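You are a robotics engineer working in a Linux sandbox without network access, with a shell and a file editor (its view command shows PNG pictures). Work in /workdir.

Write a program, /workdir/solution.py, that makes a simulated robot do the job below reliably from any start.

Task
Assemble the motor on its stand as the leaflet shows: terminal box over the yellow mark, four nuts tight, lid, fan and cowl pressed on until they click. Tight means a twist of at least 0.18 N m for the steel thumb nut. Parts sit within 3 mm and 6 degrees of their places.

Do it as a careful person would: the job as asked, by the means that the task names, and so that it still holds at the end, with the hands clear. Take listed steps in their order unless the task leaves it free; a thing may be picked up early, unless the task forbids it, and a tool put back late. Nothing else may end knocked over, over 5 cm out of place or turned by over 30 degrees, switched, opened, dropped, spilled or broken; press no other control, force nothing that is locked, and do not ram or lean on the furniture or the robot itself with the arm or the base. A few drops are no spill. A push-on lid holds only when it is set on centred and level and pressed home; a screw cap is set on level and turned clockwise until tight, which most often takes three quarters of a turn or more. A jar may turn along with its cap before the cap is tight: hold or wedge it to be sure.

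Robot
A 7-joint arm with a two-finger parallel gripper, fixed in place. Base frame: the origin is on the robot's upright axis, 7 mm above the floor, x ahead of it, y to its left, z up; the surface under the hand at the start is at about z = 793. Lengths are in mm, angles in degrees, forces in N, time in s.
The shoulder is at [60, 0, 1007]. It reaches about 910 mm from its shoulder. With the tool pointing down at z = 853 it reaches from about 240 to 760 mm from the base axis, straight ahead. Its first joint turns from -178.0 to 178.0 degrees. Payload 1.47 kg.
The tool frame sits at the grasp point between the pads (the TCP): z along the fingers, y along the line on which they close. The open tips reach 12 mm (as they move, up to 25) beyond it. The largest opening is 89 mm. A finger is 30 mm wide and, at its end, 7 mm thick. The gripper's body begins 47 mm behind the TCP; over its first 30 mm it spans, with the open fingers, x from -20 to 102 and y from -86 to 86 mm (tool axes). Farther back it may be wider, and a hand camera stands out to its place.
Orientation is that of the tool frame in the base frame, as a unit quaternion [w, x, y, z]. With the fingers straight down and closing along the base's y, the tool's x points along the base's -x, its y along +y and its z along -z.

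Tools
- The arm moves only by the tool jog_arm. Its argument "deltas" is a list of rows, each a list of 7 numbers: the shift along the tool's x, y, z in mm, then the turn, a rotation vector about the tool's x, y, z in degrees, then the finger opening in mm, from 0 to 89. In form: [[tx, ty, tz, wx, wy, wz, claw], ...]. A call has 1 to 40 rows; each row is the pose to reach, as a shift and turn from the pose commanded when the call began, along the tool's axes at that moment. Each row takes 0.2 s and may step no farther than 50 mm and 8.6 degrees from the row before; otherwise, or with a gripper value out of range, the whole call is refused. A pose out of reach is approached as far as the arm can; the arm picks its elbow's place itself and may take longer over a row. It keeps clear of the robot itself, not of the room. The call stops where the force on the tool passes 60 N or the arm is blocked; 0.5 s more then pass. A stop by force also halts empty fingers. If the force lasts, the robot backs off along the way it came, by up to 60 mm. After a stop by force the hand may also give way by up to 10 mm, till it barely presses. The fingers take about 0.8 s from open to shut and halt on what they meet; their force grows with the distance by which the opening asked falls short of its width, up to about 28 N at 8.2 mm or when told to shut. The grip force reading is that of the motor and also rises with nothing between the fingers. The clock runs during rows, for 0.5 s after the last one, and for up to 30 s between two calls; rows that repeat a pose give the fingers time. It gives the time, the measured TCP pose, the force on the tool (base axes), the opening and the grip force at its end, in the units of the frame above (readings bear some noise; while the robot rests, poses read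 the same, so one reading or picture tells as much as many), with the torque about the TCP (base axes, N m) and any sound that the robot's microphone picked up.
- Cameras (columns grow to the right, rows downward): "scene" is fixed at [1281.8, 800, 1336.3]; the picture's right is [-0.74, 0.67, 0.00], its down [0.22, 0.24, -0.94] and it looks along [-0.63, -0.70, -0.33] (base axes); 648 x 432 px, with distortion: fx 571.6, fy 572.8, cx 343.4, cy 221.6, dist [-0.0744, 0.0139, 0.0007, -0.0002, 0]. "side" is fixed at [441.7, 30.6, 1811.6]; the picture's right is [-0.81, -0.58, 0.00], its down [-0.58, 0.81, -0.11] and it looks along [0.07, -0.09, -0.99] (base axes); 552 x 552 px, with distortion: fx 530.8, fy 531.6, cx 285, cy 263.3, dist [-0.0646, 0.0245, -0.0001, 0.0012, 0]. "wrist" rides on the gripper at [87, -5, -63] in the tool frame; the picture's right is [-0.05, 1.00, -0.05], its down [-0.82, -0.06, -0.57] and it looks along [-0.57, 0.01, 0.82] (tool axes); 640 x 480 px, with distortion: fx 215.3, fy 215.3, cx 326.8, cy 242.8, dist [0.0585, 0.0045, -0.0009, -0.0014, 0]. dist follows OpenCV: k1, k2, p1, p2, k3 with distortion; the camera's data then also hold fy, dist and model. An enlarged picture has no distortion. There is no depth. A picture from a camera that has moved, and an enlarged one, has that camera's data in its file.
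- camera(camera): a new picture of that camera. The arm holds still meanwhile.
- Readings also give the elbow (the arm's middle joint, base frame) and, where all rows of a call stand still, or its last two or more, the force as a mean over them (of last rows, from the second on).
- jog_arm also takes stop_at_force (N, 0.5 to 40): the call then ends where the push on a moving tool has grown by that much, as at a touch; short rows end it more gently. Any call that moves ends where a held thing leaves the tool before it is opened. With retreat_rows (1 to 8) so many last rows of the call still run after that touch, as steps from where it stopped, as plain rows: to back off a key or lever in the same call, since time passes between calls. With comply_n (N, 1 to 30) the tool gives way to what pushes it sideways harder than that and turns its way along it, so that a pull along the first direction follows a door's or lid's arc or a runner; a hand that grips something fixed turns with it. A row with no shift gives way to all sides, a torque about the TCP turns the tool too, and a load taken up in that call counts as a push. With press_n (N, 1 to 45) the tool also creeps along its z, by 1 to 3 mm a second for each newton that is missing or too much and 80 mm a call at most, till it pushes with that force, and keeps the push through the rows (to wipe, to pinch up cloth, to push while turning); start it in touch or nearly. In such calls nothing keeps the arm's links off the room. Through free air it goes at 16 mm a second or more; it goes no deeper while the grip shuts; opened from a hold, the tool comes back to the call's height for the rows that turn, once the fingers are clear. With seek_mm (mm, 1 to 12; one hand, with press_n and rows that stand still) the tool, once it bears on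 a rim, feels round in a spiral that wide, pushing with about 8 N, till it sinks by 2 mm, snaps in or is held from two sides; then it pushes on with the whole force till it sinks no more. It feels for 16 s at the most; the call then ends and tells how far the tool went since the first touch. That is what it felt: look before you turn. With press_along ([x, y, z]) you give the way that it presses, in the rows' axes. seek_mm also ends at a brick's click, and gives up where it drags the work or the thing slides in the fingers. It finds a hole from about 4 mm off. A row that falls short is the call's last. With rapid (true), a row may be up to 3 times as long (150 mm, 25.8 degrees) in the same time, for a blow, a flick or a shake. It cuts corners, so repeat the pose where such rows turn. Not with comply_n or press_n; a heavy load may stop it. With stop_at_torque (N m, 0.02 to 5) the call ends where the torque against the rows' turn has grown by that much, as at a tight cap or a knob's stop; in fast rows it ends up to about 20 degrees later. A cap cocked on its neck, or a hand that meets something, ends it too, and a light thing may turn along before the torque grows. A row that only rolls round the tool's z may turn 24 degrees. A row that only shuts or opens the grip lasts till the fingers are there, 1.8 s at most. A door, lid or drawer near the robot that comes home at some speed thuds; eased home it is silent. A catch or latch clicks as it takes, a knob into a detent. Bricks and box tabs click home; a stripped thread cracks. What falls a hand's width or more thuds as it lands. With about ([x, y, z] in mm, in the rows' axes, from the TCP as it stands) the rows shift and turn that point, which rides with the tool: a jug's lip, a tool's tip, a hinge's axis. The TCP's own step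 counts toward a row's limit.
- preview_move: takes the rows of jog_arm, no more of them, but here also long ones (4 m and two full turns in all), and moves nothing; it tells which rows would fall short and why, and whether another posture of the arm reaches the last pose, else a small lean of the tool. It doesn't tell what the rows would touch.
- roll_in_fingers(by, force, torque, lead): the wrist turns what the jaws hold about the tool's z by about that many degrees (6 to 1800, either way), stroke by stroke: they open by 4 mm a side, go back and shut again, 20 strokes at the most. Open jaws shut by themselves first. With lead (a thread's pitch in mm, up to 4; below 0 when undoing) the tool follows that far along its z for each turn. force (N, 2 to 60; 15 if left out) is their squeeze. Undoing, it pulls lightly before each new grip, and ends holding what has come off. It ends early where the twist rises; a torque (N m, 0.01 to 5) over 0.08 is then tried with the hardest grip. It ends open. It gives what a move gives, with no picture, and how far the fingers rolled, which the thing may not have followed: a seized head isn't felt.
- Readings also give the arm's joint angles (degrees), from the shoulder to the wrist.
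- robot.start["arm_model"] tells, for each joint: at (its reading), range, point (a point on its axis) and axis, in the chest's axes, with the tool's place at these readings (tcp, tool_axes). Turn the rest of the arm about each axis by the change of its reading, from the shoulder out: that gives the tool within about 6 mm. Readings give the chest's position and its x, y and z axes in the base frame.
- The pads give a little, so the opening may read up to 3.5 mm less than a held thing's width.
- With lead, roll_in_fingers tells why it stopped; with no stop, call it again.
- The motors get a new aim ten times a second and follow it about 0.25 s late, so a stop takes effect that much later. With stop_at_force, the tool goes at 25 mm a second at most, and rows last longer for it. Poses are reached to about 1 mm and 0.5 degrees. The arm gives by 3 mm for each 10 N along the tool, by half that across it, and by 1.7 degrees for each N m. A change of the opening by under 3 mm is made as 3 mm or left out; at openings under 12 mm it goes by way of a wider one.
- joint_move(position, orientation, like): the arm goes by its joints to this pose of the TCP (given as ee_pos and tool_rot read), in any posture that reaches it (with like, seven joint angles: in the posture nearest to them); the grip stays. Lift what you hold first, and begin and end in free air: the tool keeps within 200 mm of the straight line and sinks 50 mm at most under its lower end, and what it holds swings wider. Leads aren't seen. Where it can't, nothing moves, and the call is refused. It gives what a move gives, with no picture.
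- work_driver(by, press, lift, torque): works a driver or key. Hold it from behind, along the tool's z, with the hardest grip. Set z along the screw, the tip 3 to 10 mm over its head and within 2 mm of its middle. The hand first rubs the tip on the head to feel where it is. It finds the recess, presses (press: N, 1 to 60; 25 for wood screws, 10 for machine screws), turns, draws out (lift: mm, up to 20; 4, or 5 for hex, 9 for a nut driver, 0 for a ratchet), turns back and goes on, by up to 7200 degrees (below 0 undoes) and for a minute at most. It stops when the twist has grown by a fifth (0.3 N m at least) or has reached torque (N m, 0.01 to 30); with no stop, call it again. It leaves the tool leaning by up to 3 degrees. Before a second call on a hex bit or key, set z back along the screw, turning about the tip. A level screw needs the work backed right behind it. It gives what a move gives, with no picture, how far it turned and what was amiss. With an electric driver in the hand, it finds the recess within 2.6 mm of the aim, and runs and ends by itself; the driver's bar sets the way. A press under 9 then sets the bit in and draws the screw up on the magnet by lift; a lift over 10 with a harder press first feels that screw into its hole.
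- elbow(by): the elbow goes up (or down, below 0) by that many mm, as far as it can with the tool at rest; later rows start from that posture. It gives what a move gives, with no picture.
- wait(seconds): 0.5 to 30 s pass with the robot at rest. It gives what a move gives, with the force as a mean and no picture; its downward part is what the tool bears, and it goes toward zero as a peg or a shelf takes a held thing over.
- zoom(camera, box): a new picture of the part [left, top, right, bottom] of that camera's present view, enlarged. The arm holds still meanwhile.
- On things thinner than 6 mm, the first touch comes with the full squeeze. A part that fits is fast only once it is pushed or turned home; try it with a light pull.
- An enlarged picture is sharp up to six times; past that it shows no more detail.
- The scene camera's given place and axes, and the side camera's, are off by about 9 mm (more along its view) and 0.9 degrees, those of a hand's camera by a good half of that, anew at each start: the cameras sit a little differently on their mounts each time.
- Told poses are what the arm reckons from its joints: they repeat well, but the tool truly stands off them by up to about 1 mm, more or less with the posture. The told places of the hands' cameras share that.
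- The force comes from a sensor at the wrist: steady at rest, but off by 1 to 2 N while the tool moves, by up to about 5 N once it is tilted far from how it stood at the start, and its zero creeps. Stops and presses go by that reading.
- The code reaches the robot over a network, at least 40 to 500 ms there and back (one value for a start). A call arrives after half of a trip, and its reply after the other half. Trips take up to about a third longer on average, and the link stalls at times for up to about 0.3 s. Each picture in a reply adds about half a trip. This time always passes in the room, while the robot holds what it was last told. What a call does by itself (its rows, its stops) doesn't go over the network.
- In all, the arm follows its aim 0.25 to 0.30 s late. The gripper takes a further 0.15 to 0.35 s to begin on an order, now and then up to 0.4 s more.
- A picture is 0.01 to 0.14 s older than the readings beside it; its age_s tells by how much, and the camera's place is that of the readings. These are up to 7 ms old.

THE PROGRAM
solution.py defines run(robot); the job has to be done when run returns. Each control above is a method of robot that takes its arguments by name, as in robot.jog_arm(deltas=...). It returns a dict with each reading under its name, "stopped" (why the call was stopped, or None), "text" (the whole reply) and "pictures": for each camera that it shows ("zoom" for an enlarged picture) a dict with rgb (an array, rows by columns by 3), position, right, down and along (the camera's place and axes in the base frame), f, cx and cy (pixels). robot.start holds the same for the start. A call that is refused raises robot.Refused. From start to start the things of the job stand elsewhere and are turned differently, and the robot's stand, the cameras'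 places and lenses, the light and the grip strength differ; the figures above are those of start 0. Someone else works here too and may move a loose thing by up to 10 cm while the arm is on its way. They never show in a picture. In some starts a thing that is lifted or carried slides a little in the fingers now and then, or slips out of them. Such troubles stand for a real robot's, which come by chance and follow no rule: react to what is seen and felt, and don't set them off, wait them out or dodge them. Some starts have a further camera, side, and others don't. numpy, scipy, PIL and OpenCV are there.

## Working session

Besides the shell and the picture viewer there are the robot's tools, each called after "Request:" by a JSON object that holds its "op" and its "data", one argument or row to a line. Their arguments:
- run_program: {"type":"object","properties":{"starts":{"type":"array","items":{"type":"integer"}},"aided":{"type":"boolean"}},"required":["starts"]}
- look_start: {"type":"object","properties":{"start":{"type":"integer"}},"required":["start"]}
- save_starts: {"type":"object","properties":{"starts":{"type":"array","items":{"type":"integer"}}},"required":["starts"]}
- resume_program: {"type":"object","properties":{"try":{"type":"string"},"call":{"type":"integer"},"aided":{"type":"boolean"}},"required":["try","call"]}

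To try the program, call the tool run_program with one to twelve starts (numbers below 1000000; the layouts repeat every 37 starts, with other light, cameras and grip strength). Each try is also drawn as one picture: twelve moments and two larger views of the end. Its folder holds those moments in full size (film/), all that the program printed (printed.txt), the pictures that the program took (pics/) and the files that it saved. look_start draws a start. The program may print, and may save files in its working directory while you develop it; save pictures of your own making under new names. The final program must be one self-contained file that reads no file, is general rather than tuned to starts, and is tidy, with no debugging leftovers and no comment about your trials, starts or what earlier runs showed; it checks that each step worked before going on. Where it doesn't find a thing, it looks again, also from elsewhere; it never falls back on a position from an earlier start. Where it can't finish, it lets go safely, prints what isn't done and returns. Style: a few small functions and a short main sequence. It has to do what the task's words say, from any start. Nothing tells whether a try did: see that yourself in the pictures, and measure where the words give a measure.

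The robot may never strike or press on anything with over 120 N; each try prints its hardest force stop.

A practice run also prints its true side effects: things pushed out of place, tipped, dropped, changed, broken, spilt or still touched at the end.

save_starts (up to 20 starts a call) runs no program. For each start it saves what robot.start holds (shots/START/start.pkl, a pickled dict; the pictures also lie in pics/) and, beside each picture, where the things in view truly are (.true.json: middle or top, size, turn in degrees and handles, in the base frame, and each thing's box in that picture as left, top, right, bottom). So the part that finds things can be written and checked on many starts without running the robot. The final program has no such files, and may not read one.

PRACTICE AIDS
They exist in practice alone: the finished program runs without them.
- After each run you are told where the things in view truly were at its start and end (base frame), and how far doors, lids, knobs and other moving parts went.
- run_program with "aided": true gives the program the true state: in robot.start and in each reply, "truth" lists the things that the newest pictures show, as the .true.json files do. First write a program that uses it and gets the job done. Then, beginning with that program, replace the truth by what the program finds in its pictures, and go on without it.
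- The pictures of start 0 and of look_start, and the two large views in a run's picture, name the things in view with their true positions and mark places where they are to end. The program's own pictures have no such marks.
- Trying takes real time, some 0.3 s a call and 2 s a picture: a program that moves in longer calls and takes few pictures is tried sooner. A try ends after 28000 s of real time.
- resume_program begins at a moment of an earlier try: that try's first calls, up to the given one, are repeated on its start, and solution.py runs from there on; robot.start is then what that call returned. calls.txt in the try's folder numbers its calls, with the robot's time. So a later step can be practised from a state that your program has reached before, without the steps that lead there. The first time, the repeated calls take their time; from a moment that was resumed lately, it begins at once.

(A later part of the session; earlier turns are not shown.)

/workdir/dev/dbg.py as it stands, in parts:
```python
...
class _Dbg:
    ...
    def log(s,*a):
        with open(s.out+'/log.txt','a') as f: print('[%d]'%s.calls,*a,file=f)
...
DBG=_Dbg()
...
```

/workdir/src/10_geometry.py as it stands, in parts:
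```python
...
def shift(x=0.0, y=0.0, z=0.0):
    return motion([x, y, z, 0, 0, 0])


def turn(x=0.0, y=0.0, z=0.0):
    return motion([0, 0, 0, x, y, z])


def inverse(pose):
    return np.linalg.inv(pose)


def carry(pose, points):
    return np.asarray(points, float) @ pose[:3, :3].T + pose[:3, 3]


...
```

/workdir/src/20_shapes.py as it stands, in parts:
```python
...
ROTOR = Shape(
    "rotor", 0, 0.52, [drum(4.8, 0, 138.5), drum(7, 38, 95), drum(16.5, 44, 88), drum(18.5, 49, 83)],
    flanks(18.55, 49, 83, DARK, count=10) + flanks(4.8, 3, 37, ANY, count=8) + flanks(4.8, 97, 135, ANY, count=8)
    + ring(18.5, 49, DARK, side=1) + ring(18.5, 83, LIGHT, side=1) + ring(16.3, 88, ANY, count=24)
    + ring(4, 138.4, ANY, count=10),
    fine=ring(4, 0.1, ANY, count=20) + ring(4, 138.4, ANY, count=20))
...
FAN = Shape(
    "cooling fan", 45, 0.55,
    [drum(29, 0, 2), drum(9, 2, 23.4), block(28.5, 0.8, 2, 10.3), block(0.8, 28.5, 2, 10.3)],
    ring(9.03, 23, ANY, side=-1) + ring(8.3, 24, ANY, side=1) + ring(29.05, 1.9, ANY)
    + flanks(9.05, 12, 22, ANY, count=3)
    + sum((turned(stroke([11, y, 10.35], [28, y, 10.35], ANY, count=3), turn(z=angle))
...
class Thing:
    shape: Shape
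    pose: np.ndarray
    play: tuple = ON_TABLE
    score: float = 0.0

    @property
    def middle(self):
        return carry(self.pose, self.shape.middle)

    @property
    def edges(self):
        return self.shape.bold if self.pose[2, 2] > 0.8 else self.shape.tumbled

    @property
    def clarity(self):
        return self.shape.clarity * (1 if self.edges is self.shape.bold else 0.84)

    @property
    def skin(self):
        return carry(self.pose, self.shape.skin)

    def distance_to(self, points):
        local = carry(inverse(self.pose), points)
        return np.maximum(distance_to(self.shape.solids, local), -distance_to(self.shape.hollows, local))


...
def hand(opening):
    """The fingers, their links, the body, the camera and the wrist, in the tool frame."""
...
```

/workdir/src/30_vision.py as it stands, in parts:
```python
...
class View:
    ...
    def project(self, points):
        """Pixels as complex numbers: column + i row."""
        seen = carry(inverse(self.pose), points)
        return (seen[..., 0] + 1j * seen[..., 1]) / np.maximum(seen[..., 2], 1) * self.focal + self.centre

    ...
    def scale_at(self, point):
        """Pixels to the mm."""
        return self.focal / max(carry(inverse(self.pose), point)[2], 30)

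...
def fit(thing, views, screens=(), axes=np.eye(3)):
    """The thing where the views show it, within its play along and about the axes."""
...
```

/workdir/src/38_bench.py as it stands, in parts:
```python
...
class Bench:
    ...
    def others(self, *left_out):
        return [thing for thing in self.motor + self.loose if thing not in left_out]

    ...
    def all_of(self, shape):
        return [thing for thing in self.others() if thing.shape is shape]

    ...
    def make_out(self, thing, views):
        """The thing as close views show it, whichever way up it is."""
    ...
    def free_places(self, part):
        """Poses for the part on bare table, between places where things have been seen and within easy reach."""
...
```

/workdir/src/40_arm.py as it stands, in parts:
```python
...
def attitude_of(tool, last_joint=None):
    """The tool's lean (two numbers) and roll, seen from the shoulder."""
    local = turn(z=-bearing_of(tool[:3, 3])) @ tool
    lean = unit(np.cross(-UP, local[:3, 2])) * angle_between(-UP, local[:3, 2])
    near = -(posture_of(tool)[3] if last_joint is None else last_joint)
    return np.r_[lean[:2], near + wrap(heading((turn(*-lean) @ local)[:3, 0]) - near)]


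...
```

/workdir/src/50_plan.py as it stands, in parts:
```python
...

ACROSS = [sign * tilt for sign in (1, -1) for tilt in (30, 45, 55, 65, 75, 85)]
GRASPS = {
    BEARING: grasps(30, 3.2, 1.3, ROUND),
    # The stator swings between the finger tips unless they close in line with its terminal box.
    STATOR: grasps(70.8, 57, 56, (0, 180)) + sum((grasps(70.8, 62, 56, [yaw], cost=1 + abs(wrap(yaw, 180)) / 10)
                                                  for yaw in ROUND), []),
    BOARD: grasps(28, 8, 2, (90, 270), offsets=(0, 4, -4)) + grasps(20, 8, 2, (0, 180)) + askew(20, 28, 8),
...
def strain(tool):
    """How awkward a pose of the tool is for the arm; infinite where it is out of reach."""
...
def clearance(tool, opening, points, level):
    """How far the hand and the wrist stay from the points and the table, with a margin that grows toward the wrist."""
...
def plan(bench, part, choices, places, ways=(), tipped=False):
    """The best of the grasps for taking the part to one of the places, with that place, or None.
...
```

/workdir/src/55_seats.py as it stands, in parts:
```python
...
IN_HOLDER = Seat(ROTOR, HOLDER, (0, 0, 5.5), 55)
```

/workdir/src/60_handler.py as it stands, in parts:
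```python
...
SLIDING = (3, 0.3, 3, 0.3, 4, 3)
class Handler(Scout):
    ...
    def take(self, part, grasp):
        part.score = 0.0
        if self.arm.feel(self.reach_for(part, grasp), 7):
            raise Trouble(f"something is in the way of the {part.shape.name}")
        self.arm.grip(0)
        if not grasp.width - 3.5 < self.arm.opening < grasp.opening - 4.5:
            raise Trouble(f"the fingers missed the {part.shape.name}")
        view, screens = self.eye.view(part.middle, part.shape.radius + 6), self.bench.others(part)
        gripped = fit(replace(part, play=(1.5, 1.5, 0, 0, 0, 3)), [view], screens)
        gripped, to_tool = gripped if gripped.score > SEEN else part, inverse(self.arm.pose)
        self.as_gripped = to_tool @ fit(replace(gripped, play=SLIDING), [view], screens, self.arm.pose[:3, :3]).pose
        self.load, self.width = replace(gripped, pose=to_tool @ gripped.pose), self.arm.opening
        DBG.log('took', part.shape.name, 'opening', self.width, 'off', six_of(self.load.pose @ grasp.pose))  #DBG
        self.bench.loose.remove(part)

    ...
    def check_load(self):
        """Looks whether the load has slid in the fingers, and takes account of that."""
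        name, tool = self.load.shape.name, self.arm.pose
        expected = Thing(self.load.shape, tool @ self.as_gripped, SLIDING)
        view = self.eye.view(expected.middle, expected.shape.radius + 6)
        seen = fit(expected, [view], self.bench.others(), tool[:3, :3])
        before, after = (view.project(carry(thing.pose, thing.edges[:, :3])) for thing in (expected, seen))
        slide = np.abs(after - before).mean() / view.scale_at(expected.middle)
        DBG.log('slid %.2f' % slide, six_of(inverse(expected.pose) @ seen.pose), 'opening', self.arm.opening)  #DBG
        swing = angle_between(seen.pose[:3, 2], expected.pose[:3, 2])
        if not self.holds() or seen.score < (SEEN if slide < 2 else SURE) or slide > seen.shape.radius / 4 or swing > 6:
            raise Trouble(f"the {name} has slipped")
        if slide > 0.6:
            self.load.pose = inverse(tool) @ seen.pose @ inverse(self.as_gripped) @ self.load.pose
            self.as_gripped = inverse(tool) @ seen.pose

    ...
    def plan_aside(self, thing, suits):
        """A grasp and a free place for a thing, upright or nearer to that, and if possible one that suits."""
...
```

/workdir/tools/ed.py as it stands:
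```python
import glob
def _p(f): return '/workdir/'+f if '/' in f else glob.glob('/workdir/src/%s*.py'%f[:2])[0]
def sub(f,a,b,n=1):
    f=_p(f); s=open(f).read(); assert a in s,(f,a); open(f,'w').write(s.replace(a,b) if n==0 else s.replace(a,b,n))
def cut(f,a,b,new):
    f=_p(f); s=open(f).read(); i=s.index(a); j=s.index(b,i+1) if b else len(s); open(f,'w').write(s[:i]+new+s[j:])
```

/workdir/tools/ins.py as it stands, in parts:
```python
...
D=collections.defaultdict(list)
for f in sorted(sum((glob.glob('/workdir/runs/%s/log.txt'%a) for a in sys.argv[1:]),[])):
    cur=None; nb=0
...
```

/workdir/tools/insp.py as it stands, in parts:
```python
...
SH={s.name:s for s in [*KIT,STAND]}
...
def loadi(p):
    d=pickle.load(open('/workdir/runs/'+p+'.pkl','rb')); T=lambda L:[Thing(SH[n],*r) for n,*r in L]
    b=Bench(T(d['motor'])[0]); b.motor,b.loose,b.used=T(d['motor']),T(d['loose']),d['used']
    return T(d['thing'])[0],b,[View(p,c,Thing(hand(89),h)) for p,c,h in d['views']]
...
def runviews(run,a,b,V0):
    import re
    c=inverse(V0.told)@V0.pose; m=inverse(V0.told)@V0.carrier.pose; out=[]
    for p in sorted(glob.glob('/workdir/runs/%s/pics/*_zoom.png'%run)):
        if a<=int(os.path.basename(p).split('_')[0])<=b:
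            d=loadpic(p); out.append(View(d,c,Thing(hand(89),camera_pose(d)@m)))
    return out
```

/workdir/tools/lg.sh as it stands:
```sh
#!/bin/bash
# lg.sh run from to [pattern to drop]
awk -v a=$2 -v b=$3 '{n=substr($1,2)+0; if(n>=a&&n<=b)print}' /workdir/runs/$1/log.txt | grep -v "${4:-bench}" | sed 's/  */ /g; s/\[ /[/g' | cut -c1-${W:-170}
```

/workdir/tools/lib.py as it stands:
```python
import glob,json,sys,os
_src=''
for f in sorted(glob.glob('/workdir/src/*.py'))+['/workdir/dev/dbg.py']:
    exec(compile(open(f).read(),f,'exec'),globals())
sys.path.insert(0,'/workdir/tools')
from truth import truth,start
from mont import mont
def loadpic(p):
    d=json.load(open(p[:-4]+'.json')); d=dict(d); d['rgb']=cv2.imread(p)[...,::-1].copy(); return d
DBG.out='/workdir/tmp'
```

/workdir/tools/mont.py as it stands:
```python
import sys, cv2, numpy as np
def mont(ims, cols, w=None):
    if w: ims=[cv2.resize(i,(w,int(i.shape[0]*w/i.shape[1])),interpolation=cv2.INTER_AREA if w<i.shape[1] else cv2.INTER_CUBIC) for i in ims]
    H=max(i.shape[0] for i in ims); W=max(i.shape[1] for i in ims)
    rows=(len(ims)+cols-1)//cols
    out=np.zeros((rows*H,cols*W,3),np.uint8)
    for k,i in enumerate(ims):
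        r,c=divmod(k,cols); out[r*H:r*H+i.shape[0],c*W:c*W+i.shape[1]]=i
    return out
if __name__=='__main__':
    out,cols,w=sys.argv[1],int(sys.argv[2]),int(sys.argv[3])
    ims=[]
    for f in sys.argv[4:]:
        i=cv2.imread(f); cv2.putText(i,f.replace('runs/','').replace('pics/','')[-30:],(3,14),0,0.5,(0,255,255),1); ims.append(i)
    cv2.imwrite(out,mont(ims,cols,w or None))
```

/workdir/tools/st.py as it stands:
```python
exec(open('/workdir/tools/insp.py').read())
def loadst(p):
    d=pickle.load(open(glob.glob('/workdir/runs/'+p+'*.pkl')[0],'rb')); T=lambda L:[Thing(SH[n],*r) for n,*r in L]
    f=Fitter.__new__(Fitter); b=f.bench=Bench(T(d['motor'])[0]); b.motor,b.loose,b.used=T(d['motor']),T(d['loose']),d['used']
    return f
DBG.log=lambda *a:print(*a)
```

Request:
{"op": "run_program", "data": {
  "starts": [8,22,36,27,32,35,7,21]
}}

```text
start 8: the program ran to its end; ended at 1794 s after 797 calls; force stops 0; side effects: none; picture: runs/045_start8/film.png
truly, at the start (base frame, mm): ball bearing middle [322.0, 437.0, 805.0], turned 83.0 degrees; ball bearing middle [216.0, 511.0, 805.0], turned 61.0 degrees; stator middle [525.0, 646.0, 841.0], turned 152.0 degrees; rotor middle [317.0, 202.0, 819.0], turned -157.0 degrees; end shield middle [414.0, 342.0, 810.0], turned -167.0 degrees; terminal board middle [234.0, 617.0, 811.0], turned 69.0 degrees; steel thumb nut middle [301.0, 510.0, 809.0], turned -17.0 degrees; steel thumb nut middle [293.0, 569.0, 809.0], turned -105.0 degrees; steel thumb nut middle [256.0, 463.0, 809.0], turned -108.0 degrees; steel thumb nut middle [324.0, 345.0, 809.0], turned 21.0 degrees; terminal box lid middle [509.0, 758.0, 814.0], turned 82.0 degrees; cooling fan middle [241.0, 265.0,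 813.0], turned 109.0 degrees; fan cowl middle [550.0, 278.0, 820.0], turned -142.0 degrees; motor stand middle [447.0, 488.0, 873.0], turned -86.0 degrees
truly, at the end (base frame, mm): ball bearing middle [447.0, 489.0, 856.0], turned 103.0 degrees; ball bearing middle [447.0, 489.0, 921.0], turned 70.0 degrees; stator middle [430.0, 488.0, 889.0], turned -87.0 degrees; rotor middle [447.0, 489.0, 892.0], turned -174.0 degrees; end shield middle [447.0, 489.0, 931.0], turned -87.0 degrees; terminal board middle [395.0, 487.0, 905.0], turned -87.0 degrees; steel thumb nut middle [481.0, 527.0, 943.0], turned 36.0 degrees; steel thumb nut middle [412.0, 449.0, 943.0], turned 19.0 degrees; steel thumb nut middle [486.0, 454.0, 943.0], turned 3.0 degrees; steel thumb nut middle [408.0, 523.0, 943.0], turned -176.0 degrees; terminal box lid middle [394.0, 486.0, 908.0], turned -87.0 degrees; cooling fan middle [447.0, 489.0, 956.0], turned 108.0 degrees; fan cowl middle [447.0, 489.0, 955.0], turned -82.0 degrees; motor stand middle [447.0, 488.0, 873.0], turned -87.0 degrees; leaflet middle [725.0, 506.0, 933.0], turned -86.0 degrees
TROUBLE step 3 call 72: a part slipped out of the fingers <install put_on fetch move_aside set_down go follow send>
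TROUBLE step 6 call 227: a part slipped out of the fingers <install put_on fetch stand_rotor_up put_on insert feel send>
steps 16 sim 1794 real 3017

start 22: the program ran to its end; ended at 2273 s after 878 calls; force stops 0; side effects: none; picture: runs/045_start22/film.png
truly, at the start (base frame, mm): ball bearing middle [428.0, 551.0, 810.0], turned -23.0 degrees; ball bearing middle [589.0, 557.0, 810.0], turned 14.0 degrees; stator middle [490.0, 688.0, 846.0], turned -3.0 degrees; rotor middle [673.0, 317.0, 825.0], turned 43.0 degrees; end shield middle [462.0, 241.0, 815.0], turned 17.0 degrees; terminal board middle [666.0, 508.0, 817.0], turned 168.0 degrees; steel thumb nut middle [551.0, 172.0, 814.0], turned -41.0 degrees; steel thumb nut middle [377.0, 421.0, 814.0], turned 155.0 degrees; steel thumb nut middle [323.0, 450.0, 814.0], turned 154.0 degrees; steel thumb nut middle [317.0, 566.0, 814.0], turned -45.0 degrees; terminal box lid middle [371.0, 238.0, 819.0], turned 0.0 degrees; cooling fan middle [355.0, 644.0, 818.0], turned 84.0 degrees; fan cowl middle [709.0, 207.0, 826.0], turned 108.0 degrees
truly, at the end (base frame, mm): ball bearing middle [518.0, 434.0, 926.0], turned 40.0 degrees; ball bearing middle [518.0, 434.0, 861.0], turned 77.0 degrees; stator middle [502.0, 438.0, 894.0], turned -104.0 degrees; rotor middle [518.0, 434.0, 897.0], turned -129.0 degrees; end shield middle [518.0, 434.0, 936.0], turned 76.0 degrees; terminal board middle [467.0, 447.0, 911.0], turned 76.0 degrees; steel thumb nut middle [563.0, 461.0, 948.0], turned 28.0 degrees; steel thumb nut middle [544.0, 389.0, 948.0], turned -122.0 degrees; steel thumb nut middle [473.0, 408.0, 948.0], turned -83.0 degrees; steel thumb nut middle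 [492.0, 479.0, 948.0], turned 99.0 degrees; terminal box lid middle [467.0, 447.0, 913.0], turned -104.0 degrees; cooling fan middle [518.0, 434.0, 962.0], turned 75.0 degrees; fan cowl middle [518.0, 434.0, 960.0], turned 127.0 degrees; motor stand middle [518.0, 434.0, 878.0], turned -105.0 degrees; leaflet middle [865.0, 408.0, 939.0], turned -92.0 degrees
TROUBLE step 6 call 281: the rotor does not go onto its seat <install put_on fetch stand_rotor_up put_on insert>
TROUBLE step 8 call 381: the end shield has been moved <install put_on fetch pick_up take reach_for>
steps 16 sim 2272 real 3517

start 36: the program ran to its end; ended at 624 s after 254 calls; force stops 0; side effects: none; picture: runs/045_start36/film.png
truly, at the start (base frame, mm): ball bearing middle [536.0, -114.0, 800.0], turned 138.0 degrees; ball bearing middle [836.0, -94.0, 800.0], turned 27.0 degrees; stator middle [799.0, -27.0, 835.0], turned -83.0 degrees; rotor middle [749.0, -218.0, 814.0], turned 95.0 degrees; end shield middle [434.0, -182.0, 805.0], turned -138.0 degrees; terminal board middle [706.0, 56.0, 806.0], turned -44.0 degrees; steel thumb nut middle [493.0, -105.0, 803.0], turned 36.0 degrees; steel thumb nut middle [489.0, -262.0, 803.0], turned -169.0 degrees; steel thumb nut middle [751.0, 73.0, 803.0], turned -177.0 degrees; steel thumb nut middle [740.0, 157.0, 803.0], turned -124.0 degrees; terminal box lid middle [581.0, 44.0, 808.0], turned 99.0 degrees; cooling fan middle [385.0, -84.0, 807.0], turned 151.0 degrees; fan cowl middle [562.0, -220.0, 815.0], turned 74.0 degrees; motor stand middle [675.0, -118.0, 867.0], turned -148.0 degrees
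truly, at the end (base frame, mm): ball bearing middle [536.0, -114.0, 800.0], turned 138.0 degrees; ball bearing middle [674.0, -118.0, 851.0], turned 53.0 degrees; stator middle [666.0, -104.0, 883.0], turned -147.0 degrees; rotor middle [749.0, -218.0, 814.0], turned 95.0 degrees; end shield middle [434.0, -182.0, 805.0], turned -138.0 degrees; terminal board middle [647.0, -74.0, 900.0], turned -147.0 degrees; steel thumb nut middle [493.0, -105.0, 803.0], turned 36.0 degrees; steel thumb nut middle [489.0, -262.0, 803.0], turned -169.0 degrees; steel thumb nut middle [751.0, 73.0, 803.0], turned -177.0 degrees; steel thumb nut middle [740.0, 157.0, 803.0], turned -124.0 degrees; terminal box lid middle [646.0, -74.0, 902.0], turned -147.0 degrees; cooling fan middle [385.0, -84.0, 807.0], turned 151.0 degrees; fan cowl middle [562.0, -220.0, 815.0], turned 74.0 degrees; leaflet middle [882.0, -388.0, 928.0], turned -148.0 degrees; motor stand middle [675.0, -118.0, 867.0], turned -148.0 degrees; lid middle [1107.0, -179.0, 1005.0], turned -124.0 degrees
TROUBLE step 6 call 201: the rotor cannot be gripped <install put_on fetch stand_rotor_up put_on fetch move_aside>
TROUBLE step 6 call 208: the rotor cannot be gripped <install put_on fetch stand_rotor_up put_on fetch move_aside>
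TROUBLE step 6 call 215: the rotor cannot be gripped <install put_on fetch stand_rotor_up put_on fetch move_aside>
TROUBLE step 6 call 222: the rotor cannot be gripped <install put_on fetch stand_rotor_up put_on fetch move_aside>
TROUBLE step 6 call 231: the rotor cannot be gripped <install put_on fetch stand_rotor_up put_on fetch move_aside>
TROUBLE step 6 call 238: the rotor cannot be gripped <install put_on fetch stand_rotor_up put_on fetch move_aside>
TROUBLE step 6 call 245: the rotor cannot be gripped <install put_on fetch stand_rotor_up put_on fetch move_aside>
TROUBLE step 6 call 252: the rotor cannot be gripped <install put_on fetch stand_rotor_up put_on fetch move_aside>
Stopped because the rotor cannot be gripped. Not done: rotor, ball bearing, end shield, thumb nut, thumb nut, thumb nut, thumb nut, tightening the nuts, cooling fan, fan cowl
steps 6 sim 624 real 1064

start 27: the program ran to its end; ended at 2071 s after 931 calls; force stops 0; side effects: none; picture: runs/045_start27/film.png
truly, at the start (base frame, mm): ball bearing middle [274.0, 531.0, 808.0], turned 85.0 degrees; ball bearing middle [360.0, 229.0, 808.0], turned 10.0 degrees; stator middle [257.0, 431.0, 843.0], turned 8.0 degrees; rotor middle [478.0, 304.0, 822.0], turned 15.0 degrees; end shield middle [578.0, 230.0, 813.0], turned -26.0 degrees; terminal board middle [348.0, 518.0, 814.0], turned -111.0 degrees; steel thumb nut middle [140.0, 438.0, 811.0], turned -30.0 degrees; steel thumb nut middle [472.0, 238.0, 811.0], turned 69.0 degrees; steel thumb nut middle [463.0, 149.0, 811.0], turned 94.0 degrees; steel thumb nut middle [504.0, 144.0, 811.0], turned -132.0 degrees; terminal box lid middle [331.0, 183.0, 816.0], turned 152.0 degrees; cooling fan middle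 [502.0, 87.0, 815.0], turned -101.0 degrees; fan cowl middle [658.0, 317.0, 823.0], turned -29.0 degrees
truly, at the end (base frame, mm): ball bearing middle [409.0, 406.0, 924.0], turned 60.0 degrees; ball bearing middle [409.0, 406.0, 859.0], turned 11.0 degrees; stator middle [399.0, 394.0, 891.0], turned -39.0 degrees; rotor middle [409.0, 406.0, 894.0], turned -47.0 degrees; end shield middle [410.0, 407.0, 934.0], turned -39.0 degrees; terminal board middle [376.0, 365.0, 908.0], turned -40.0 degrees; steel thumb nut middle [461.0, 411.0, 945.0], turned 53.0 degrees; steel thumb nut middle [405.0, 458.0, 945.0], turned -125.0 degrees; steel thumb nut middle [415.0, 354.0, 945.0], turned -97.0 degrees; steel thumb nut middle [358.0, 401.0, 945.0], turned -3.0 degrees; terminal box lid middle [376.0, 366.0, 910.0], turned -39.0 degrees; cooling fan middle [409.0, 406.0, 959.0], turned -54.0 degrees; fan cowl middle [410.0, 407.0, 957.0], turned -16.0 degrees; motor stand middle [410.0, 406.0, 875.0], turned -39.0 degrees; leaflet middle [632.0, 593.0, 936.0], turned -38.0 degrees
TROUBLE step 2 call 49: a part slipped out of the fingers <install put_on insert line_up go follow send>
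TROUBLE step 4 call 120: the terminal board has been moved <install put_on fetch pick_up take reach_for>
TROUBLE step 6 call 267: the rotor has slipped <install put_on fetch stand_rotor_up put_on insert line_up check_load>
steps 16 sim 2070 real 3545

start 32: the program ran to its end; ended at 1691 s after 740 calls; force stops 0; side effects: none; picture: runs/045_start32/film.png
truly, at the start (base frame, mm): ball bearing middle [358.0, 522.0, 800.0], turned -43.0 degrees; ball bearing middle [594.0, 403.0, 800.0], turned 9.0 degrees; stator middle [190.0, 523.0, 836.0], turned -162.0 degrees; rotor middle [573.0, 433.0, 814.0], turned 115.0 degrees; end shield middle [585.0, 211.0, 805.0], turned 16.0 degrees; terminal board middle [425.0, 121.0, 806.0], turned 147.0 degrees; steel thumb nut middle [529.0, 95.0, 804.0], turned -9.0 degrees; steel thumb nut middle [471.0, 553.0, 804.0], turned -157.0 degrees; steel thumb nut middle [308.0, 272.0, 804.0], turned 164.0 degrees; steel thumb nut middle [494.0, 164.0, 804.0], turned -51.0 degrees; terminal box lid middle [298.0, 416.0, 809.0], turned -85.0 degrees; cooling fan middle [266.0, 329.0, 808.0], turned -88.0 degrees; fan cowl middle [675.0, 300.0, 815.0], turned -142.0 degrees
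truly, at the end (base frame, mm): ball bearing middle [430.0, 351.0, 851.0], turned -29.0 degrees; ball bearing middle [430.0, 350.0, 916.0], turned 16.0 degrees; stator middle [427.0, 335.0, 884.0], turned -12.0 degrees; rotor middle [430.0, 351.0, 887.0], turned 55.0 degrees; end shield middle [431.0, 351.0, 926.0], turned 76.0 degrees; terminal board middle [420.0, 300.0, 900.0], turned 168.0 degrees; steel thumb nut middle [386.0, 324.0, 938.0], turned 177.0 degrees; steel thumb nut middle [457.0, 306.0, 938.0], turned -59.0 degrees; steel thumb nut middle [475.0, 378.0, 938.0], turned -102.0 degrees; steel thumb nut middle [404.0, 395.0, 938.0], turned 105.0 degrees; terminal box lid middle [419.0, 300.0, 903.0], turned -12.0 degrees; cooling fan middle [430.0, 351.0, 951.0], turned -104.0 degrees; fan cowl middle [431.0, 351.0, 950.0], turned -73.0 degrees; motor stand middle [430.0, 351.0, 868.0], turned -14.0 degrees; leaflet middle [691.0, 540.0, 928.0], turned -51.0 degrees
steps 16 sim 1690 real 2802

start 35: the program ran to its end; ended at 1587 s after 696 calls; force stops 0; side effects: none; picture: runs/045_start35/film.png
truly, at the start (base frame, mm): ball bearing middle [584.0, 352.0, 812.0], turned 143.0 degrees; ball bearing middle [334.0, 405.0, 812.0], turned -92.0 degrees; stator middle [527.0, 478.0, 848.0], turned -33.0 degrees; rotor middle [593.0, 225.0, 826.0], turned 107.0 degrees; end shield middle [469.0, 70.0, 817.0], turned -98.0 degrees; terminal board middle [270.0, 327.0, 818.0], turned -96.0 degrees; steel thumb nut middle [367.0, 220.0, 816.0], turned -2.0 degrees; steel thumb nut middle [292.0, 233.0, 816.0], turned -162.0 degrees; steel thumb nut middle [303.0, 148.0, 816.0], turned 21.0 degrees; steel thumb nut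 middle [353.0, 486.0, 816.0], turned -131.0 degrees; terminal box lid middle [355.0, -31.0, 821.0], turned -10.0 degrees; cooling fan middle [325.0, 73.0, 820.0], turned -112.0 degrees; fan cowl middle [564.0, 24.0, 827.0], turned -160.0 degrees
truly, at the end (base frame, mm): ball bearing middle [474.0, 271.0, 928.0], turned -168.0 degrees; ball bearing middle [475.0, 271.0, 863.0], turned -146.0 degrees; stator middle [458.0, 270.0, 896.0], turned -86.0 degrees; rotor middle [475.0, 271.0, 899.0], turned 80.0 degrees; end shield middle [475.0, 271.0, 938.0], turned -87.0 degrees; terminal board middle [422.0, 268.0, 912.0], turned -86.0 degrees; steel thumb nut middle [513.0, 236.0, 950.0], turned -42.0 degrees; steel thumb nut middle [509.0, 310.0, 950.0], turned -32.0 degrees; steel thumb nut middle [435.0, 305.0, 950.0], turned 170.0 degrees; steel thumb nut middle [440.0, 232.0, 950.0], turned -30.0 degrees; terminal box lid middle [421.0, 268.0, 915.0], turned -86.0 degrees; cooling fan middle [475.0, 271.0, 963.0], turned -101.0 degrees; fan cowl middle [475.0, 271.0, 962.0], turned -159.0 degrees; motor stand middle [474.0, 271.0, 880.0], turned -86.0 degrees; leaflet middle [773.0, 297.0, 940.0], turned -81.0 degrees
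steps 16 sim 1587 real 2645

start 7: the program ran to its end; ended at 1729 s after 637 calls; force stops 0; side effects: none; picture: runs/045_start7/film.png
truly, at the start (base frame, mm): ball bearing middle [473.0, 442.0, 808.0], turned -91.0 degrees; ball bearing middle [410.0, 371.0, 808.0], turned -29.0 degrees; stator middle [658.0, 504.0, 844.0], turned -47.0 degrees; rotor middle [418.0, 89.0, 822.0], turned -12.0 degrees; end shield middle [549.0, 159.0, 813.0], turned 79.0 degrees; terminal board middle [438.0, 287.0, 814.0], turned -6.0 degrees; steel thumb nut middle [731.0, 179.0, 812.0], turned -100.0 degrees; steel thumb nut middle [499.0, 594.0, 812.0], turned -166.0 degrees; steel thumb nut middle [440.0, 222.0, 812.0], turned 47.0 degrees; steel thumb nut middle [762.0, 299.0, 812.0], turned 170.0 degrees; terminal box lid middle [510.0, 516.0, 817.0], turned 176.0 degrees; cooling fan middle [356.0, 113.0, 816.0], turned 61.0 degrees; fan cowl middle [667.0, 50.0, 823.0], turned -89.0 degrees
truly, at the end (base frame, mm): ball bearing middle [617.0, 334.0, 859.0], turned -72.0 degrees; ball bearing middle [617.0, 334.0, 924.0], turned 2.0 degrees; stator middle [603.0, 342.0, 892.0], turned -116.0 degrees; rotor middle [617.0, 334.0, 895.0], turned 97.0 degrees; end shield middle [618.0, 334.0, 934.0], turned 152.0 degrees; terminal board middle [571.0, 358.0, 908.0], turned -116.0 degrees; steel thumb nut middle [462.0, 369.0, 812.0], turned -106.0 degrees; steel thumb nut middle [633.0, 284.0, 946.0], turned 134.0 degrees; steel thumb nut middle [440.0, 222.0, 812.0], turned 47.0 degrees; steel thumb nut middle [602.0, 384.0, 947.0], turned -127.0 degrees; terminal box lid middle [570.0, 358.0, 911.0], turned -116.0 degrees; cooling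 fan middle [356.0, 113.0, 816.0], turned 61.0 degrees; fan cowl middle [667.0, 50.0, 823.0], turned -89.0 degrees; motor stand middle [618.0, 334.0, 876.0], turned -118.0 degrees
TROUBLE step 6 call 211: a part slipped out of the fingers <install put_on insert line_up go follow send>
TROUBLE step 11 call 477: the thumb nut has slipped <run_nut_on insert line_up check_load>
TROUBLE step 11 call 498: the thumb nut has slipped <run_nut_on insert line_up check_load>
TROUBLE step 11 call 519: the thumb nut has slipped <run_nut_on insert line_up check_load>
TROUBLE step 11 call 542: the thumb nut has slipped <run_nut_on insert line_up check_load>
TROUBLE step 11 call 563: the thumb nut has slipped <run_nut_on insert line_up check_load>
TROUBLE step 11 call 586: the thumb nut has slipped <run_nut_on insert line_up check_load>
TROUBLE step 11 call 607: the thumb nut has slipped <run_nut_on insert line_up check_load>
TROUBLE step 11 call 630: the thumb nut has slipped <run_nut_on insert line_up check_load>
Stopped because the thumb nut has slipped. Not done: thumb nut, thumb nut, tightening the nuts, cooling fan, fan cowl
steps 11 sim 1728 real 2490

start 21: the program ran to its end; ended at 2116 s after 1062 calls; force stops 0; side effects: none; picture: runs/045_start21/film.png
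truly, at the start (base frame, mm): ball bearing middle [300.0, 535.0, 797.0], turned 103.0 degrees; ball bearing middle [389.0, 383.0, 797.0], turned 155.0 degrees; stator middle [490.0, 595.0, 833.0], turned 21.0 degrees; rotor middle [674.0, 268.0, 812.0], turned -156.0 degrees; end shield middle [427.0, 248.0, 802.0], turned -13.0 degrees; terminal board middle [438.0, 501.0, 804.0], turned 2.0 degrees; steel thumb nut middle [471.0, 164.0, 801.0], turned 162.0 degrees; steel thumb nut middle [317.0, 451.0, 801.0], turned -41.0 degrees; steel thumb nut middle [373.0, 550.0, 801.0], turned -169.0 degrees; steel thumb nut middle [333.0, 217.0, 801.0], turned 178.0 degrees; terminal box lid middle [393.0, 151.0, 806.0], turned -99.0 degrees; cooling fan middle [339.0, 293.0, 805.0], turned -164.0 degrees; fan cowl middle [587.0, 183.0, 813.0], turned -110.0 degrees
truly, at the end (base frame, mm): ball bearing middle [532.0, 379.0, 848.0], turned 90.0 degrees; ball bearing middle [531.0, 379.0, 913.0], turned 81.0 degrees; stator middle [519.0, 390.0, 881.0], turned -130.0 degrees; rotor middle [531.0, 379.0, 884.0], turned 174.0 degrees; end shield middle [532.0, 379.0, 923.0], turned -39.0 degrees; terminal board middle [492.0, 413.0, 898.0], turned -129.0 degrees; steel thumb nut middle [537.0, 327.0, 935.0], turned -81.0 degrees; steel thumb nut middle [526.0, 431.0, 935.0], turned 90.0 degrees; steel thumb nut middle [480.0, 373.0, 935.0], turned -44.0 degrees; steel thumb nut middle [584.0, 384.0, 935.0], turned -53.0 degrees; terminal box lid middle [491.0, 413.0, 900.0], turned -130.0 degrees; cooling fan middle [531.0, 379.0, 949.0], turned 141.0 degrees; fan cowl middle [532.0, 379.0, 947.0], turned -82.0 degrees; motor stand middle [532.0, 379.0, 865.0],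 turned -129.0 degrees; leaflet middle [814.0, 458.0, 926.0], turned -87.0 degrees
TROUBLE step 3 call 71: a part slipped out of the fingers <install put_on fetch move_aside pick_up feel send>
TROUBLE step 3 call 107: the stator has slipped <install put_on insert line_up check_load>
TROUBLE step 6 call 243: the rotor has slipped <install put_on insert line_up check_load>
TROUBLE step 14 call 994: a part slipped out of the fingers <install put_on insert line_up go follow send>
steps 16 sim 2115 real 3986
```

```bash
cd /workdir && W=170 tools/lg.sh 045_start7 455 500 'sits\|bench'; rm -f tmp/a.jpg; python3 tools/mont.py tmp/a.jpg 3 400 $(ls runs/045_start7/fit/*_c47[47].jpg | tail -2) $(ls runs/045_start7/fit/*_c498.jpg) runs/045_start36/pics/*195_zoom.png runs/045_start36/pics/*194_zoom.png $(ls runs/045_start36/film/11*) 2>&1 | tail -1; ls runs/045_start36/pics | grep "^19"
```

```text
[458] run down True -5.399999999999977 [0.4 -0.1 0. ] [-0.03 0.14 -0.05]
[460] STEP 11 run_nut_on ['thumb nut'] sim 1221 real 1964
[468] hunches 2:0.82 3:0.81 3:0.80 3:0.80 39:0.65 37:0.64 34:0.53 179:0.50 177:0.48 179:0.47 88:0.22
[468] hunches 2:0.82 177:0.49 176:0.47
[468] hunches 0:0.81
[468] fit087 thumb nut [731.48 179.71 803.82] yaw 0.0 tilt 0.0 score 0.81 revisit
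[468] PLAN seat on stand thumb nut w 23.7 tilt -20 cost 4.5 r697 att [0. -20. 0.] bend 31 -> r704 att [1. -20. 3.] bend 50 tip 0
[470] fit088 thumb nut [731.43 180.05 803.82] yaw 0.0 tilt 0.0 score 0.94 see
[474] fit089 thumb nut [731.29 180.22 803.82] yaw 0.0 tilt 0.0 score 0.85 take
[474] fit090 thumb nut [730.76 180.07 803.27] yaw 0.2 tilt 0.8 score 0.84 take
[474] took thumb nut opening 24.0 off [-0.31 -0.03 0.02 0.12 -0.2 -0.05]
[477] fit091 thumb nut [667.07 350.17 963.04] yaw 74.6 tilt 1.5 score 0.29 check_load
[477] slid 1.01 [0.44 0.29 -1.81 0.27 -2.26 0.74] opening 24.0
[477] TROUBLE step 11 call 477: the thumb nut has slipped <run_nut_on insert line_up check_load> 
[483] STEP 11 run_nut_on ['thumb nut'] sim 1284 real 2026
[489] hunches 2:0.86 2:0.86 3:0.85 2:0.84 39:0.62 45:0.60 41:0.58 174:0.46 178:0.41 176:0.38 88:0.32 94:0.00 87:-0.02
[489] hunches 2:0.86 176:0.42 178:0.41
[489] hunches 0:0.86
[489] fit092 thumb nut [463.24 371.25 803.32] yaw -6.9 tilt 0.0 score 0.86 revisit
[489] PLAN seat on stand thumb nut w 23.7 tilt -20 cost 4.5 r550 att [-2. -20. -5.] bend 16 -> r704 att [1. -20. 3.] bend 50 tip 0
[491] fit093 thumb nut [462.71 371.73 803.31] yaw -6.9 tilt 0.0 score 0.95 see
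[495] fit094 thumb nut [462.96 371.93 803.31] yaw -6.9 tilt 0.0 score 0.93 take
[495] fit095 thumb nut [462.43 371.54 802.18] yaw -6.9 tilt 0.1 score 0.93 take
[495] took thumb nut opening 24.0 off [-0.05 -0.41 -0.09 -0.19 0.08 0.03]
[498] fit096 thumb nut [667.16 349.01 964. ] yaw 43.5 tilt 0.8 score 0.39 check_load
[498] slid 0.12 [-0.07 -0.15 -0.47 0.51 -0.43 -0.14] opening 24.0
[498] TROUBLE step 11 call 498: the thumb nut has slipped <run_nut_on insert line_up check_load> 
AttributeError: 'NoneType' object has no attribute 'shape'
191_zoom.json
191_zoom.png
192_zoom.json
192_zoom.png
```

```bash
cd /workdir && rm -f tmp/a.jpg; python3 tools/mont.py tmp/a.jpg 3 400 runs/045_start7/fit/090_0_c474.jpg runs/045_start7/fit/091_0_c477.jpg runs/045_start7/fit/096_0_c498.jpg $(ls runs/045_start36/fit/*_c201.jpg runs/045_start36/fit/*_c200.jpg 2>/dev/null | tail -2) $(ls runs/045_start36/film/11*) 2>&1 | tail -1
```

```text
(no output)
```

View /workdir/tmp/a.jpg

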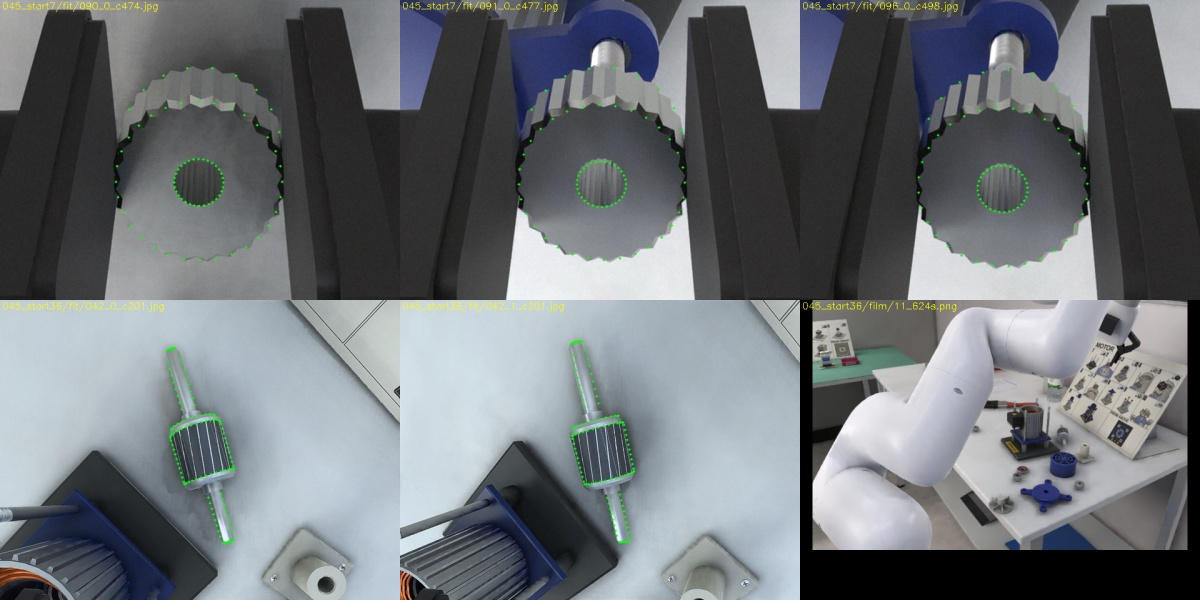

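```bash
cd /workdir && cat > tmp/t.py <<'E'
exec(open('/workdir/tools/st.py').read())
f=loadst('045_start36/st06'); b=f.bench; r=b.all_of(ROTOR)[0]
t,_,V=loadi('045_start36/insp_c201'); b.loose.remove(r); r=b.make_out(t,V); b.loose.append(r)
print(r.pose, len(b.free_places(r)))
for g in GRASPS[ROTOR]:
    T=r.pose@g.pose
    if strain(T)<8:
        cl={o.shape.name:clearance(T,g.opening,o.skin,0) for o in b.others()}; n=min(cl,key=cl.get)
        print('w',g.width,'tilt',g.tilt,attitude_of(T).round(),'strain %.1f'%strain(T),n,'%.1f'%cl[n],'table %.1f'%clearance(T,g.opening,b.all_of(FAN)[0].skin,b.level))
E
python3 tmp/t.py
```

```text
hunches 91:0.98 91:0.98 91:0.97 89:0.95 89:0.93 89:0.91 86:0.88 71:0.30 70:0.22 47:0.18 3:0.13 38:0.13 16:0.11 7:0.11 32:0.10 44:0.09 14:0.08 61:-0.04 31:-0.29
ends [0.79, -0.13]
hunches 91:0.97
[[  -0.01   -0.08    1.    679.88]
 [  -0.      1.      0.08 -223.45]
 [  -1.     -0.     -0.01  811.94]
 [   0.      0.      0.      1.  ]] 552
```

```bash
cd /workdir && sed -i 's/if strain(T)<8:/if angle_between(T[:3,2],-UP)<36 and g.width>20 and abs(T[2,1])<0.3:/; s/.strain %.1f.%strain(T)/"strain %.1f s %d roll %d"%(strain(T),stretch_of(T),posture_of(T)[3])/' tmp/t.py; python3 tmp/t.py | tail -n +8
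```

```text
w 37 tilt -55 [-13.  33.  22.] strain inf s 801 roll -19 rotor 4.0 table 16.0
w 37 tilt -65 [-10.  24.  22.] strain inf s 759 roll -19 rotor 4.0 table 25.0
w 37 tilt -75 [-6. 14. 22.] strain inf s 715 roll -20 rotor 4.0 table 25.0
w 37 tilt -85 [-2.  5. 22.] strain inf s 671 roll -21 rotor 4.0 table 25.0
w 37 tilt -65 [ 3. 29. 26.] strain inf s 784 roll -26 rotor 4.0 table -17.0
w 37 tilt -75 [ 8. 20. 24.] strain inf s 742 roll -26 rotor 4.0 table -4.9
w 37 tilt -85 [12. 11. 23.] strain inf s 699 roll -27 rotor 4.0 table 9.2
w 37 tilt 65 [ -23.   19. -161.] strain inf s 738 roll 168 rotor 4.0 table -17.0
w 37 tilt 75 [ -19.    9. -160.] strain inf s 692 roll 167 stand -4.2 table -4.9
w 37 tilt 85 [ -16.   -0. -159.] strain inf s 647 roll 166 stand -5.3 table 9.2
w 37 tilt 55 [ -13.   33. -158.] strain inf s 801 roll 160 rotor 4.0 table 16.0
w 37 tilt 65 [ -10.   24. -158.] strain inf s 759 roll 160 rotor 4.0 table 25.0
w 37 tilt 75 [  -6.   14. -158.] strain inf s 715 roll 159 rotor 4.0 table 25.0
w 37 tilt 85 [  -2.    5. -158.] strain inf s 671 roll 158 rotor 4.0 table 25.0
w 37 tilt 65 [   3.   29. -154.] strain inf s 784 roll 153 rotor 4.0 table -17.0
w 37 tilt 75 [   8.   20. -156.] strain inf s 742 roll 153 rotor 4.0 table -4.9
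w 37 tilt 85 [  12.   11. -157.] strain inf s 699 roll 152 rotor 4.0 table 9.2
w 37 tilt -65 [-23.  19.  19.] strain inf s 738 roll -11 rotor 4.0 table -17.0
w 37 tilt -75 [-19.   9.  20.] strain inf s 692 roll -12 rotor 4.0 table -4.9
w 37 tilt -85 [-16.  -0.  21.] strain inf s 647 roll -13 stand -4.3 table 9.2
```

```bash
cd /workdir && cat > tmp/e.py <<'E'
exec(open('/workdir/tools/ed.py').read())
sub('50','for tilt in (30, 45, 55, 65, 75, 85)]','for tilt in (30, *range(45, 140, 10))]')
sub('20','''    score: float = 0.0

    @property
    def middle''','''    score: float = 0.0
    held: bool = False

    @property
    def middle''')
sub('20','''        return self.shape.bold if self.pose[2, 2] > 0.8 else self.shape.tumbled
''','''        """The edges to look for. In the shade of the hand, either side of one may be the lighter."""
        edges = (self.shape.bold if self.pose[2, 2] > 0.8 else self.shape.tumbled).copy()
        edges[self.held & (edges[:, 10] == 0), 11] = 0
        return edges
''')
sub('20','(1 if self.edges is self.shape.bold else 0.84)','(1 if len(self.edges) == len(self.shape.bold) else 0.84)')
sub('60','''        self.as_gripped = to_tool @ fit(replace(gripped, play=SLIDING), [view], screens, self.arm.pose[:3, :3]).pose
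''','''        held = fit(replace(gripped, play=SLIDING, held=True), [view], screens, self.arm.pose[:3, :3])
        self.as_gripped = to_tool @ held.pose
''')
sub('60','tool @ self.as_gripped, SLIDING)','tool @ self.as_gripped, SLIDING, held=True)')
E
python3 tmp/e.py
cat > tmp/t.py <<'E'
exec(open('/workdir/tools/st.py').read())
f=loadst('045_start36/st06'); b=f.bench; r=b.all_of(ROTOR)[0]
t,_,V=loadi('045_start36/insp_c201'); b.loose.remove(r); r=b.make_out(t,V); b.loose.append(r)
c=f.plan_aside(r,partial(f.would_do,r,IN_HOLDER)); DBG.plan('aside',r,c)
E
python3 tmp/t.py | tail -3; grep -B2 -h "has slipped" runs/04[45]*/log.txt | grep -v "^--\|TROUBLE" | sed 's/  */ /g' | cut -c1-130 | grep -v -A0 "thumb" | grep -v "^--" | grep -v "opening 2[34]"
```

```text
hunches 91:0.97
PLAN seat on rotor holder rotor w 37 tilt -55 cost 12.7 r612 att [-30.  18.  59.] bend 93 -> r639 att [ 52. -19.  70.] bend 65 tip 0
PLAN aside rotor w 37 tilt -95 cost 12.7 r718 att [ 2. -4. 22.] bend 65 -> r607 att [ 4. -2. 60.] bend 49 tip 89
[231] fit044 rotor [589.51 169.05 864.9 ] yaw 121.5 tilt 11.6 score 0.61 check_load
[231] slid 3.02 [ 8.22 -1.6 -0.38 -1.37 -4.93 0.66] opening 36.5
[107] fit022 stator [531.78 379.16 871.73] yaw -132.6 tilt 5.5 score 0.31 check_load
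[107] slid 7.19 [ 0.91 -1.09 3.39 -1.54 -4.9 -3.87] opening 70.7
[243] fit058 rotor [527.67 377.95 923.77] yaw -172.5 tilt 5.7 score 0.53 check_load
[243] slid 7.06 [ 3.61 -0.04 -5.61 0.16 -5.53 0.88] opening 9.7
[267] fit050 rotor [575.49 350.55 864.03] yaw 132.5 tilt 1.3 score 0.85 check_load
[267] slid 3.77 [-10.96 0.44 0.95 0.17 7.22 -0.11] opening 36.3
```

```bash
cd /workdir && cat > tmp/t.py <<'E'
exec(open('/workdir/tools/insp.py').read())
import re, multiprocessing as mp
cv2.setNumThreads(1)
def job(run):
    V0=loadi(glob.glob('/workdir/runs/%s/insp*'%run)[0][14:-4])[2][0]; L=open('/workdir/runs/%s/log.txt'%run).read().split('\n'); out=[]; g=None
    for i,l in enumerate(L):
        m=re.match(r'\[(\d+)\] fit\d+ (.*) \[(.*)\] yaw (\S+) tilt (\S+) score (\S+) (\w+)',l)
        if not m: continue
        c=int(m[1])
        if m[7]=='take' and L[i+1].endswith('take'):
            g=None
            if float(m[5])>2: continue
            o=round(float(L[i+2].split('opening')[1].split()[0])); v=runviews(run,c,c,V0)[0]; v.carrier=Thing(hand(o),v.carrier.pose); T=v.carrier.pose
            t=Thing(SH[m[2]],shift(*map(float,m[3].split()))@turn(z=float(m[4])),SLIDING)
            g=[inverse(T)@fit(replace(t,held=h),[v],[],T[:3,:3]).pose for h in (False,True)]
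        if m[7]=='check_load' and g:
            v=runviews(run,c,c,V0)[0]; v.carrier=Thing(hand(o),v.carrier.pose); T=v.carrier.pose; r=[]
            for h,p in zip((False,True),g):
                e=Thing(t.shape,T@p,SLIDING,held=h); s=fit(e,[v],[],T[:3,:3]); a,b=(v.project(carry(x.pose,x.edges[:,:3])) for x in (e,s))
                r+=[s.score,np.abs(a-b).mean()/v.scale_at(e.middle)]
            out.append((t.shape.name,r)); g=None
    return out
R={}
for o in mp.Pool(2).map(job,[os.path.basename(p) for p in sorted(glob.glob('/workdir/runs/045*'))]):
    for n,r in o: R.setdefault(n,[]).append(r)
for n,r in R.items():
    r=np.array(r); print(n,len(r),'min',r.min(0)[[0,2]],'med',np.median(r,0),'slides>0.6',r[(r[:,1]>.6)|(r[:,3]>.6)].round(2).tolist())
E
ls runs/045_start7/pics | sed -n 200,202p; python3 tmp/t.py; W=150 tools/lg.sh 045_start22 222 283 'sits\|bench\|!' | head -30
```

```text
297_zoom.png
301_zoom.json
301_zoom.png
[222] gap 2.6 [0.5 -2.2 -5.1] [-0.53 -0.14]
[224] gap 2.5 [0.1 -1.3 -3.4] [0.4 -0.7]
[226] gap 2.5 [0.3 -2.1 -4.6] [0.37 0.06]
[228] gap 2.4 [0.5 -1.5 -3.2] [-0.33 -0.62]
[230] gap 2.6 [-1.5 -1.5 -4.8] [1.37 -0.74]
[232] gap 2.7 [-0.3 -2.7 -4.4] [1.13 -0.37]
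[234] gap 2.5 [2.8 -3.7 2. ] [-0.35 -0.65]
[236] gap 2.7 [3.1 -0.1 -4.1] [0.07 -1.23]
[238] gap 2.5 [-2.3 -0.4 -5.3] [1.06 -1.14]
[240] gap 2.6 [-4. -3.1 -4.2] [0.89 0.07]
[242] gap 2.5 [1.4 -3.2 -5.1] [-0.17 -0.14]
[244] gap 2.9 [3.8 -0.9 1.1] [-0.19 -0.37]
[246] gap 2.4 [-1.2 0.1 -3.3] [0.57 -1.41]
[248] fit052 rotor [622.14 283.08 865.03] yaw 103.4 tilt 0.6 score 0.81 check_load
[248] slid 0.30 [-0.15 0.2 0.25 0.26 0.16 -0.07] opening 37.2
[249] fit053 rotor holder [623.07 281.67 805.3 ] yaw -1.6 tilt 0.0 score 0.84 see
[249] base moved [0.15 0.01 0. 0. -0. -0.04]
[251] gap 2.4 [0. -1.7 -3.4] [0.07 -0.07]
[253] gap 2.4 [0.1 -1.3 -3.4] [0.04 -0.2 ]
[255] gap 2.5 [-0.1 -1.6 -3. ] [0.77 -0.04]
[257] gap 2.8 [1.2 -2. -4.8] [-0.21 -0.12]
[259] gap 2.8 [0.2 -1.6 -3.3] [0.15 -1.25]
[261] gap 2.8 [0.1 -1.6 -3.1] [0.17 0.03]
[263] gap 2.7 [0.8 -1.6 -3.7] [-0.25 -1.07]
[265] gap 2.7 [-0.9 -1.8 -4.7] [1.38 -0.88]
[267] gap 2.5 [0.2 -3.7 -5. ] [0.33 -0. ]
[269] gap 2.4 [2.7 -4. 1.4] [-0.22 -0.46]
[271] gap 2.7 [3.5 -0.7 0.8] [0.01 -1.2 ]
[273] gap 2.6 [-1.7 -0.2 -3.5] [1.07 -1.27]
[275] gap 2.6 [-1.4 -2.7 -5.3] [1.02 -0.55]multiprocessing.pool.RemoteTraceback: 
"""
Traceback (most recent call last):
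  File "/workdir/tmp/t.py", line 13, in job
    o=round(float(L[i+2].split('opening')[1].split()[0])); v=runviews(run,c,c,V0)[0]; v.carrier=Thing(hand(o),v.carrier.pose); T=v.carrier.pose
                                                             ~~~~~~~~~~~~~~~~~~~~^^^
IndexError: list index out of range
"""

The above exception was the direct cause of the following exception:

Traceback (most recent call last):
  File "/workdir/tmp/t.py", line 24, in <module>
    for o in mp.Pool(2).map(job,[os.path.basename(p) for p in sorted(glob.glob('/workdir/runs/045*'))]):
             ~~~~~~~~~~~~~~^^^^^^^^^^^^^^^^^^^^^^^^^^^^^^^^^^^^^^^^^^^^^^^^^^^^^^^^^^^^^^^^^^^^^^^^^^^^
IndexError: list index out of range
```

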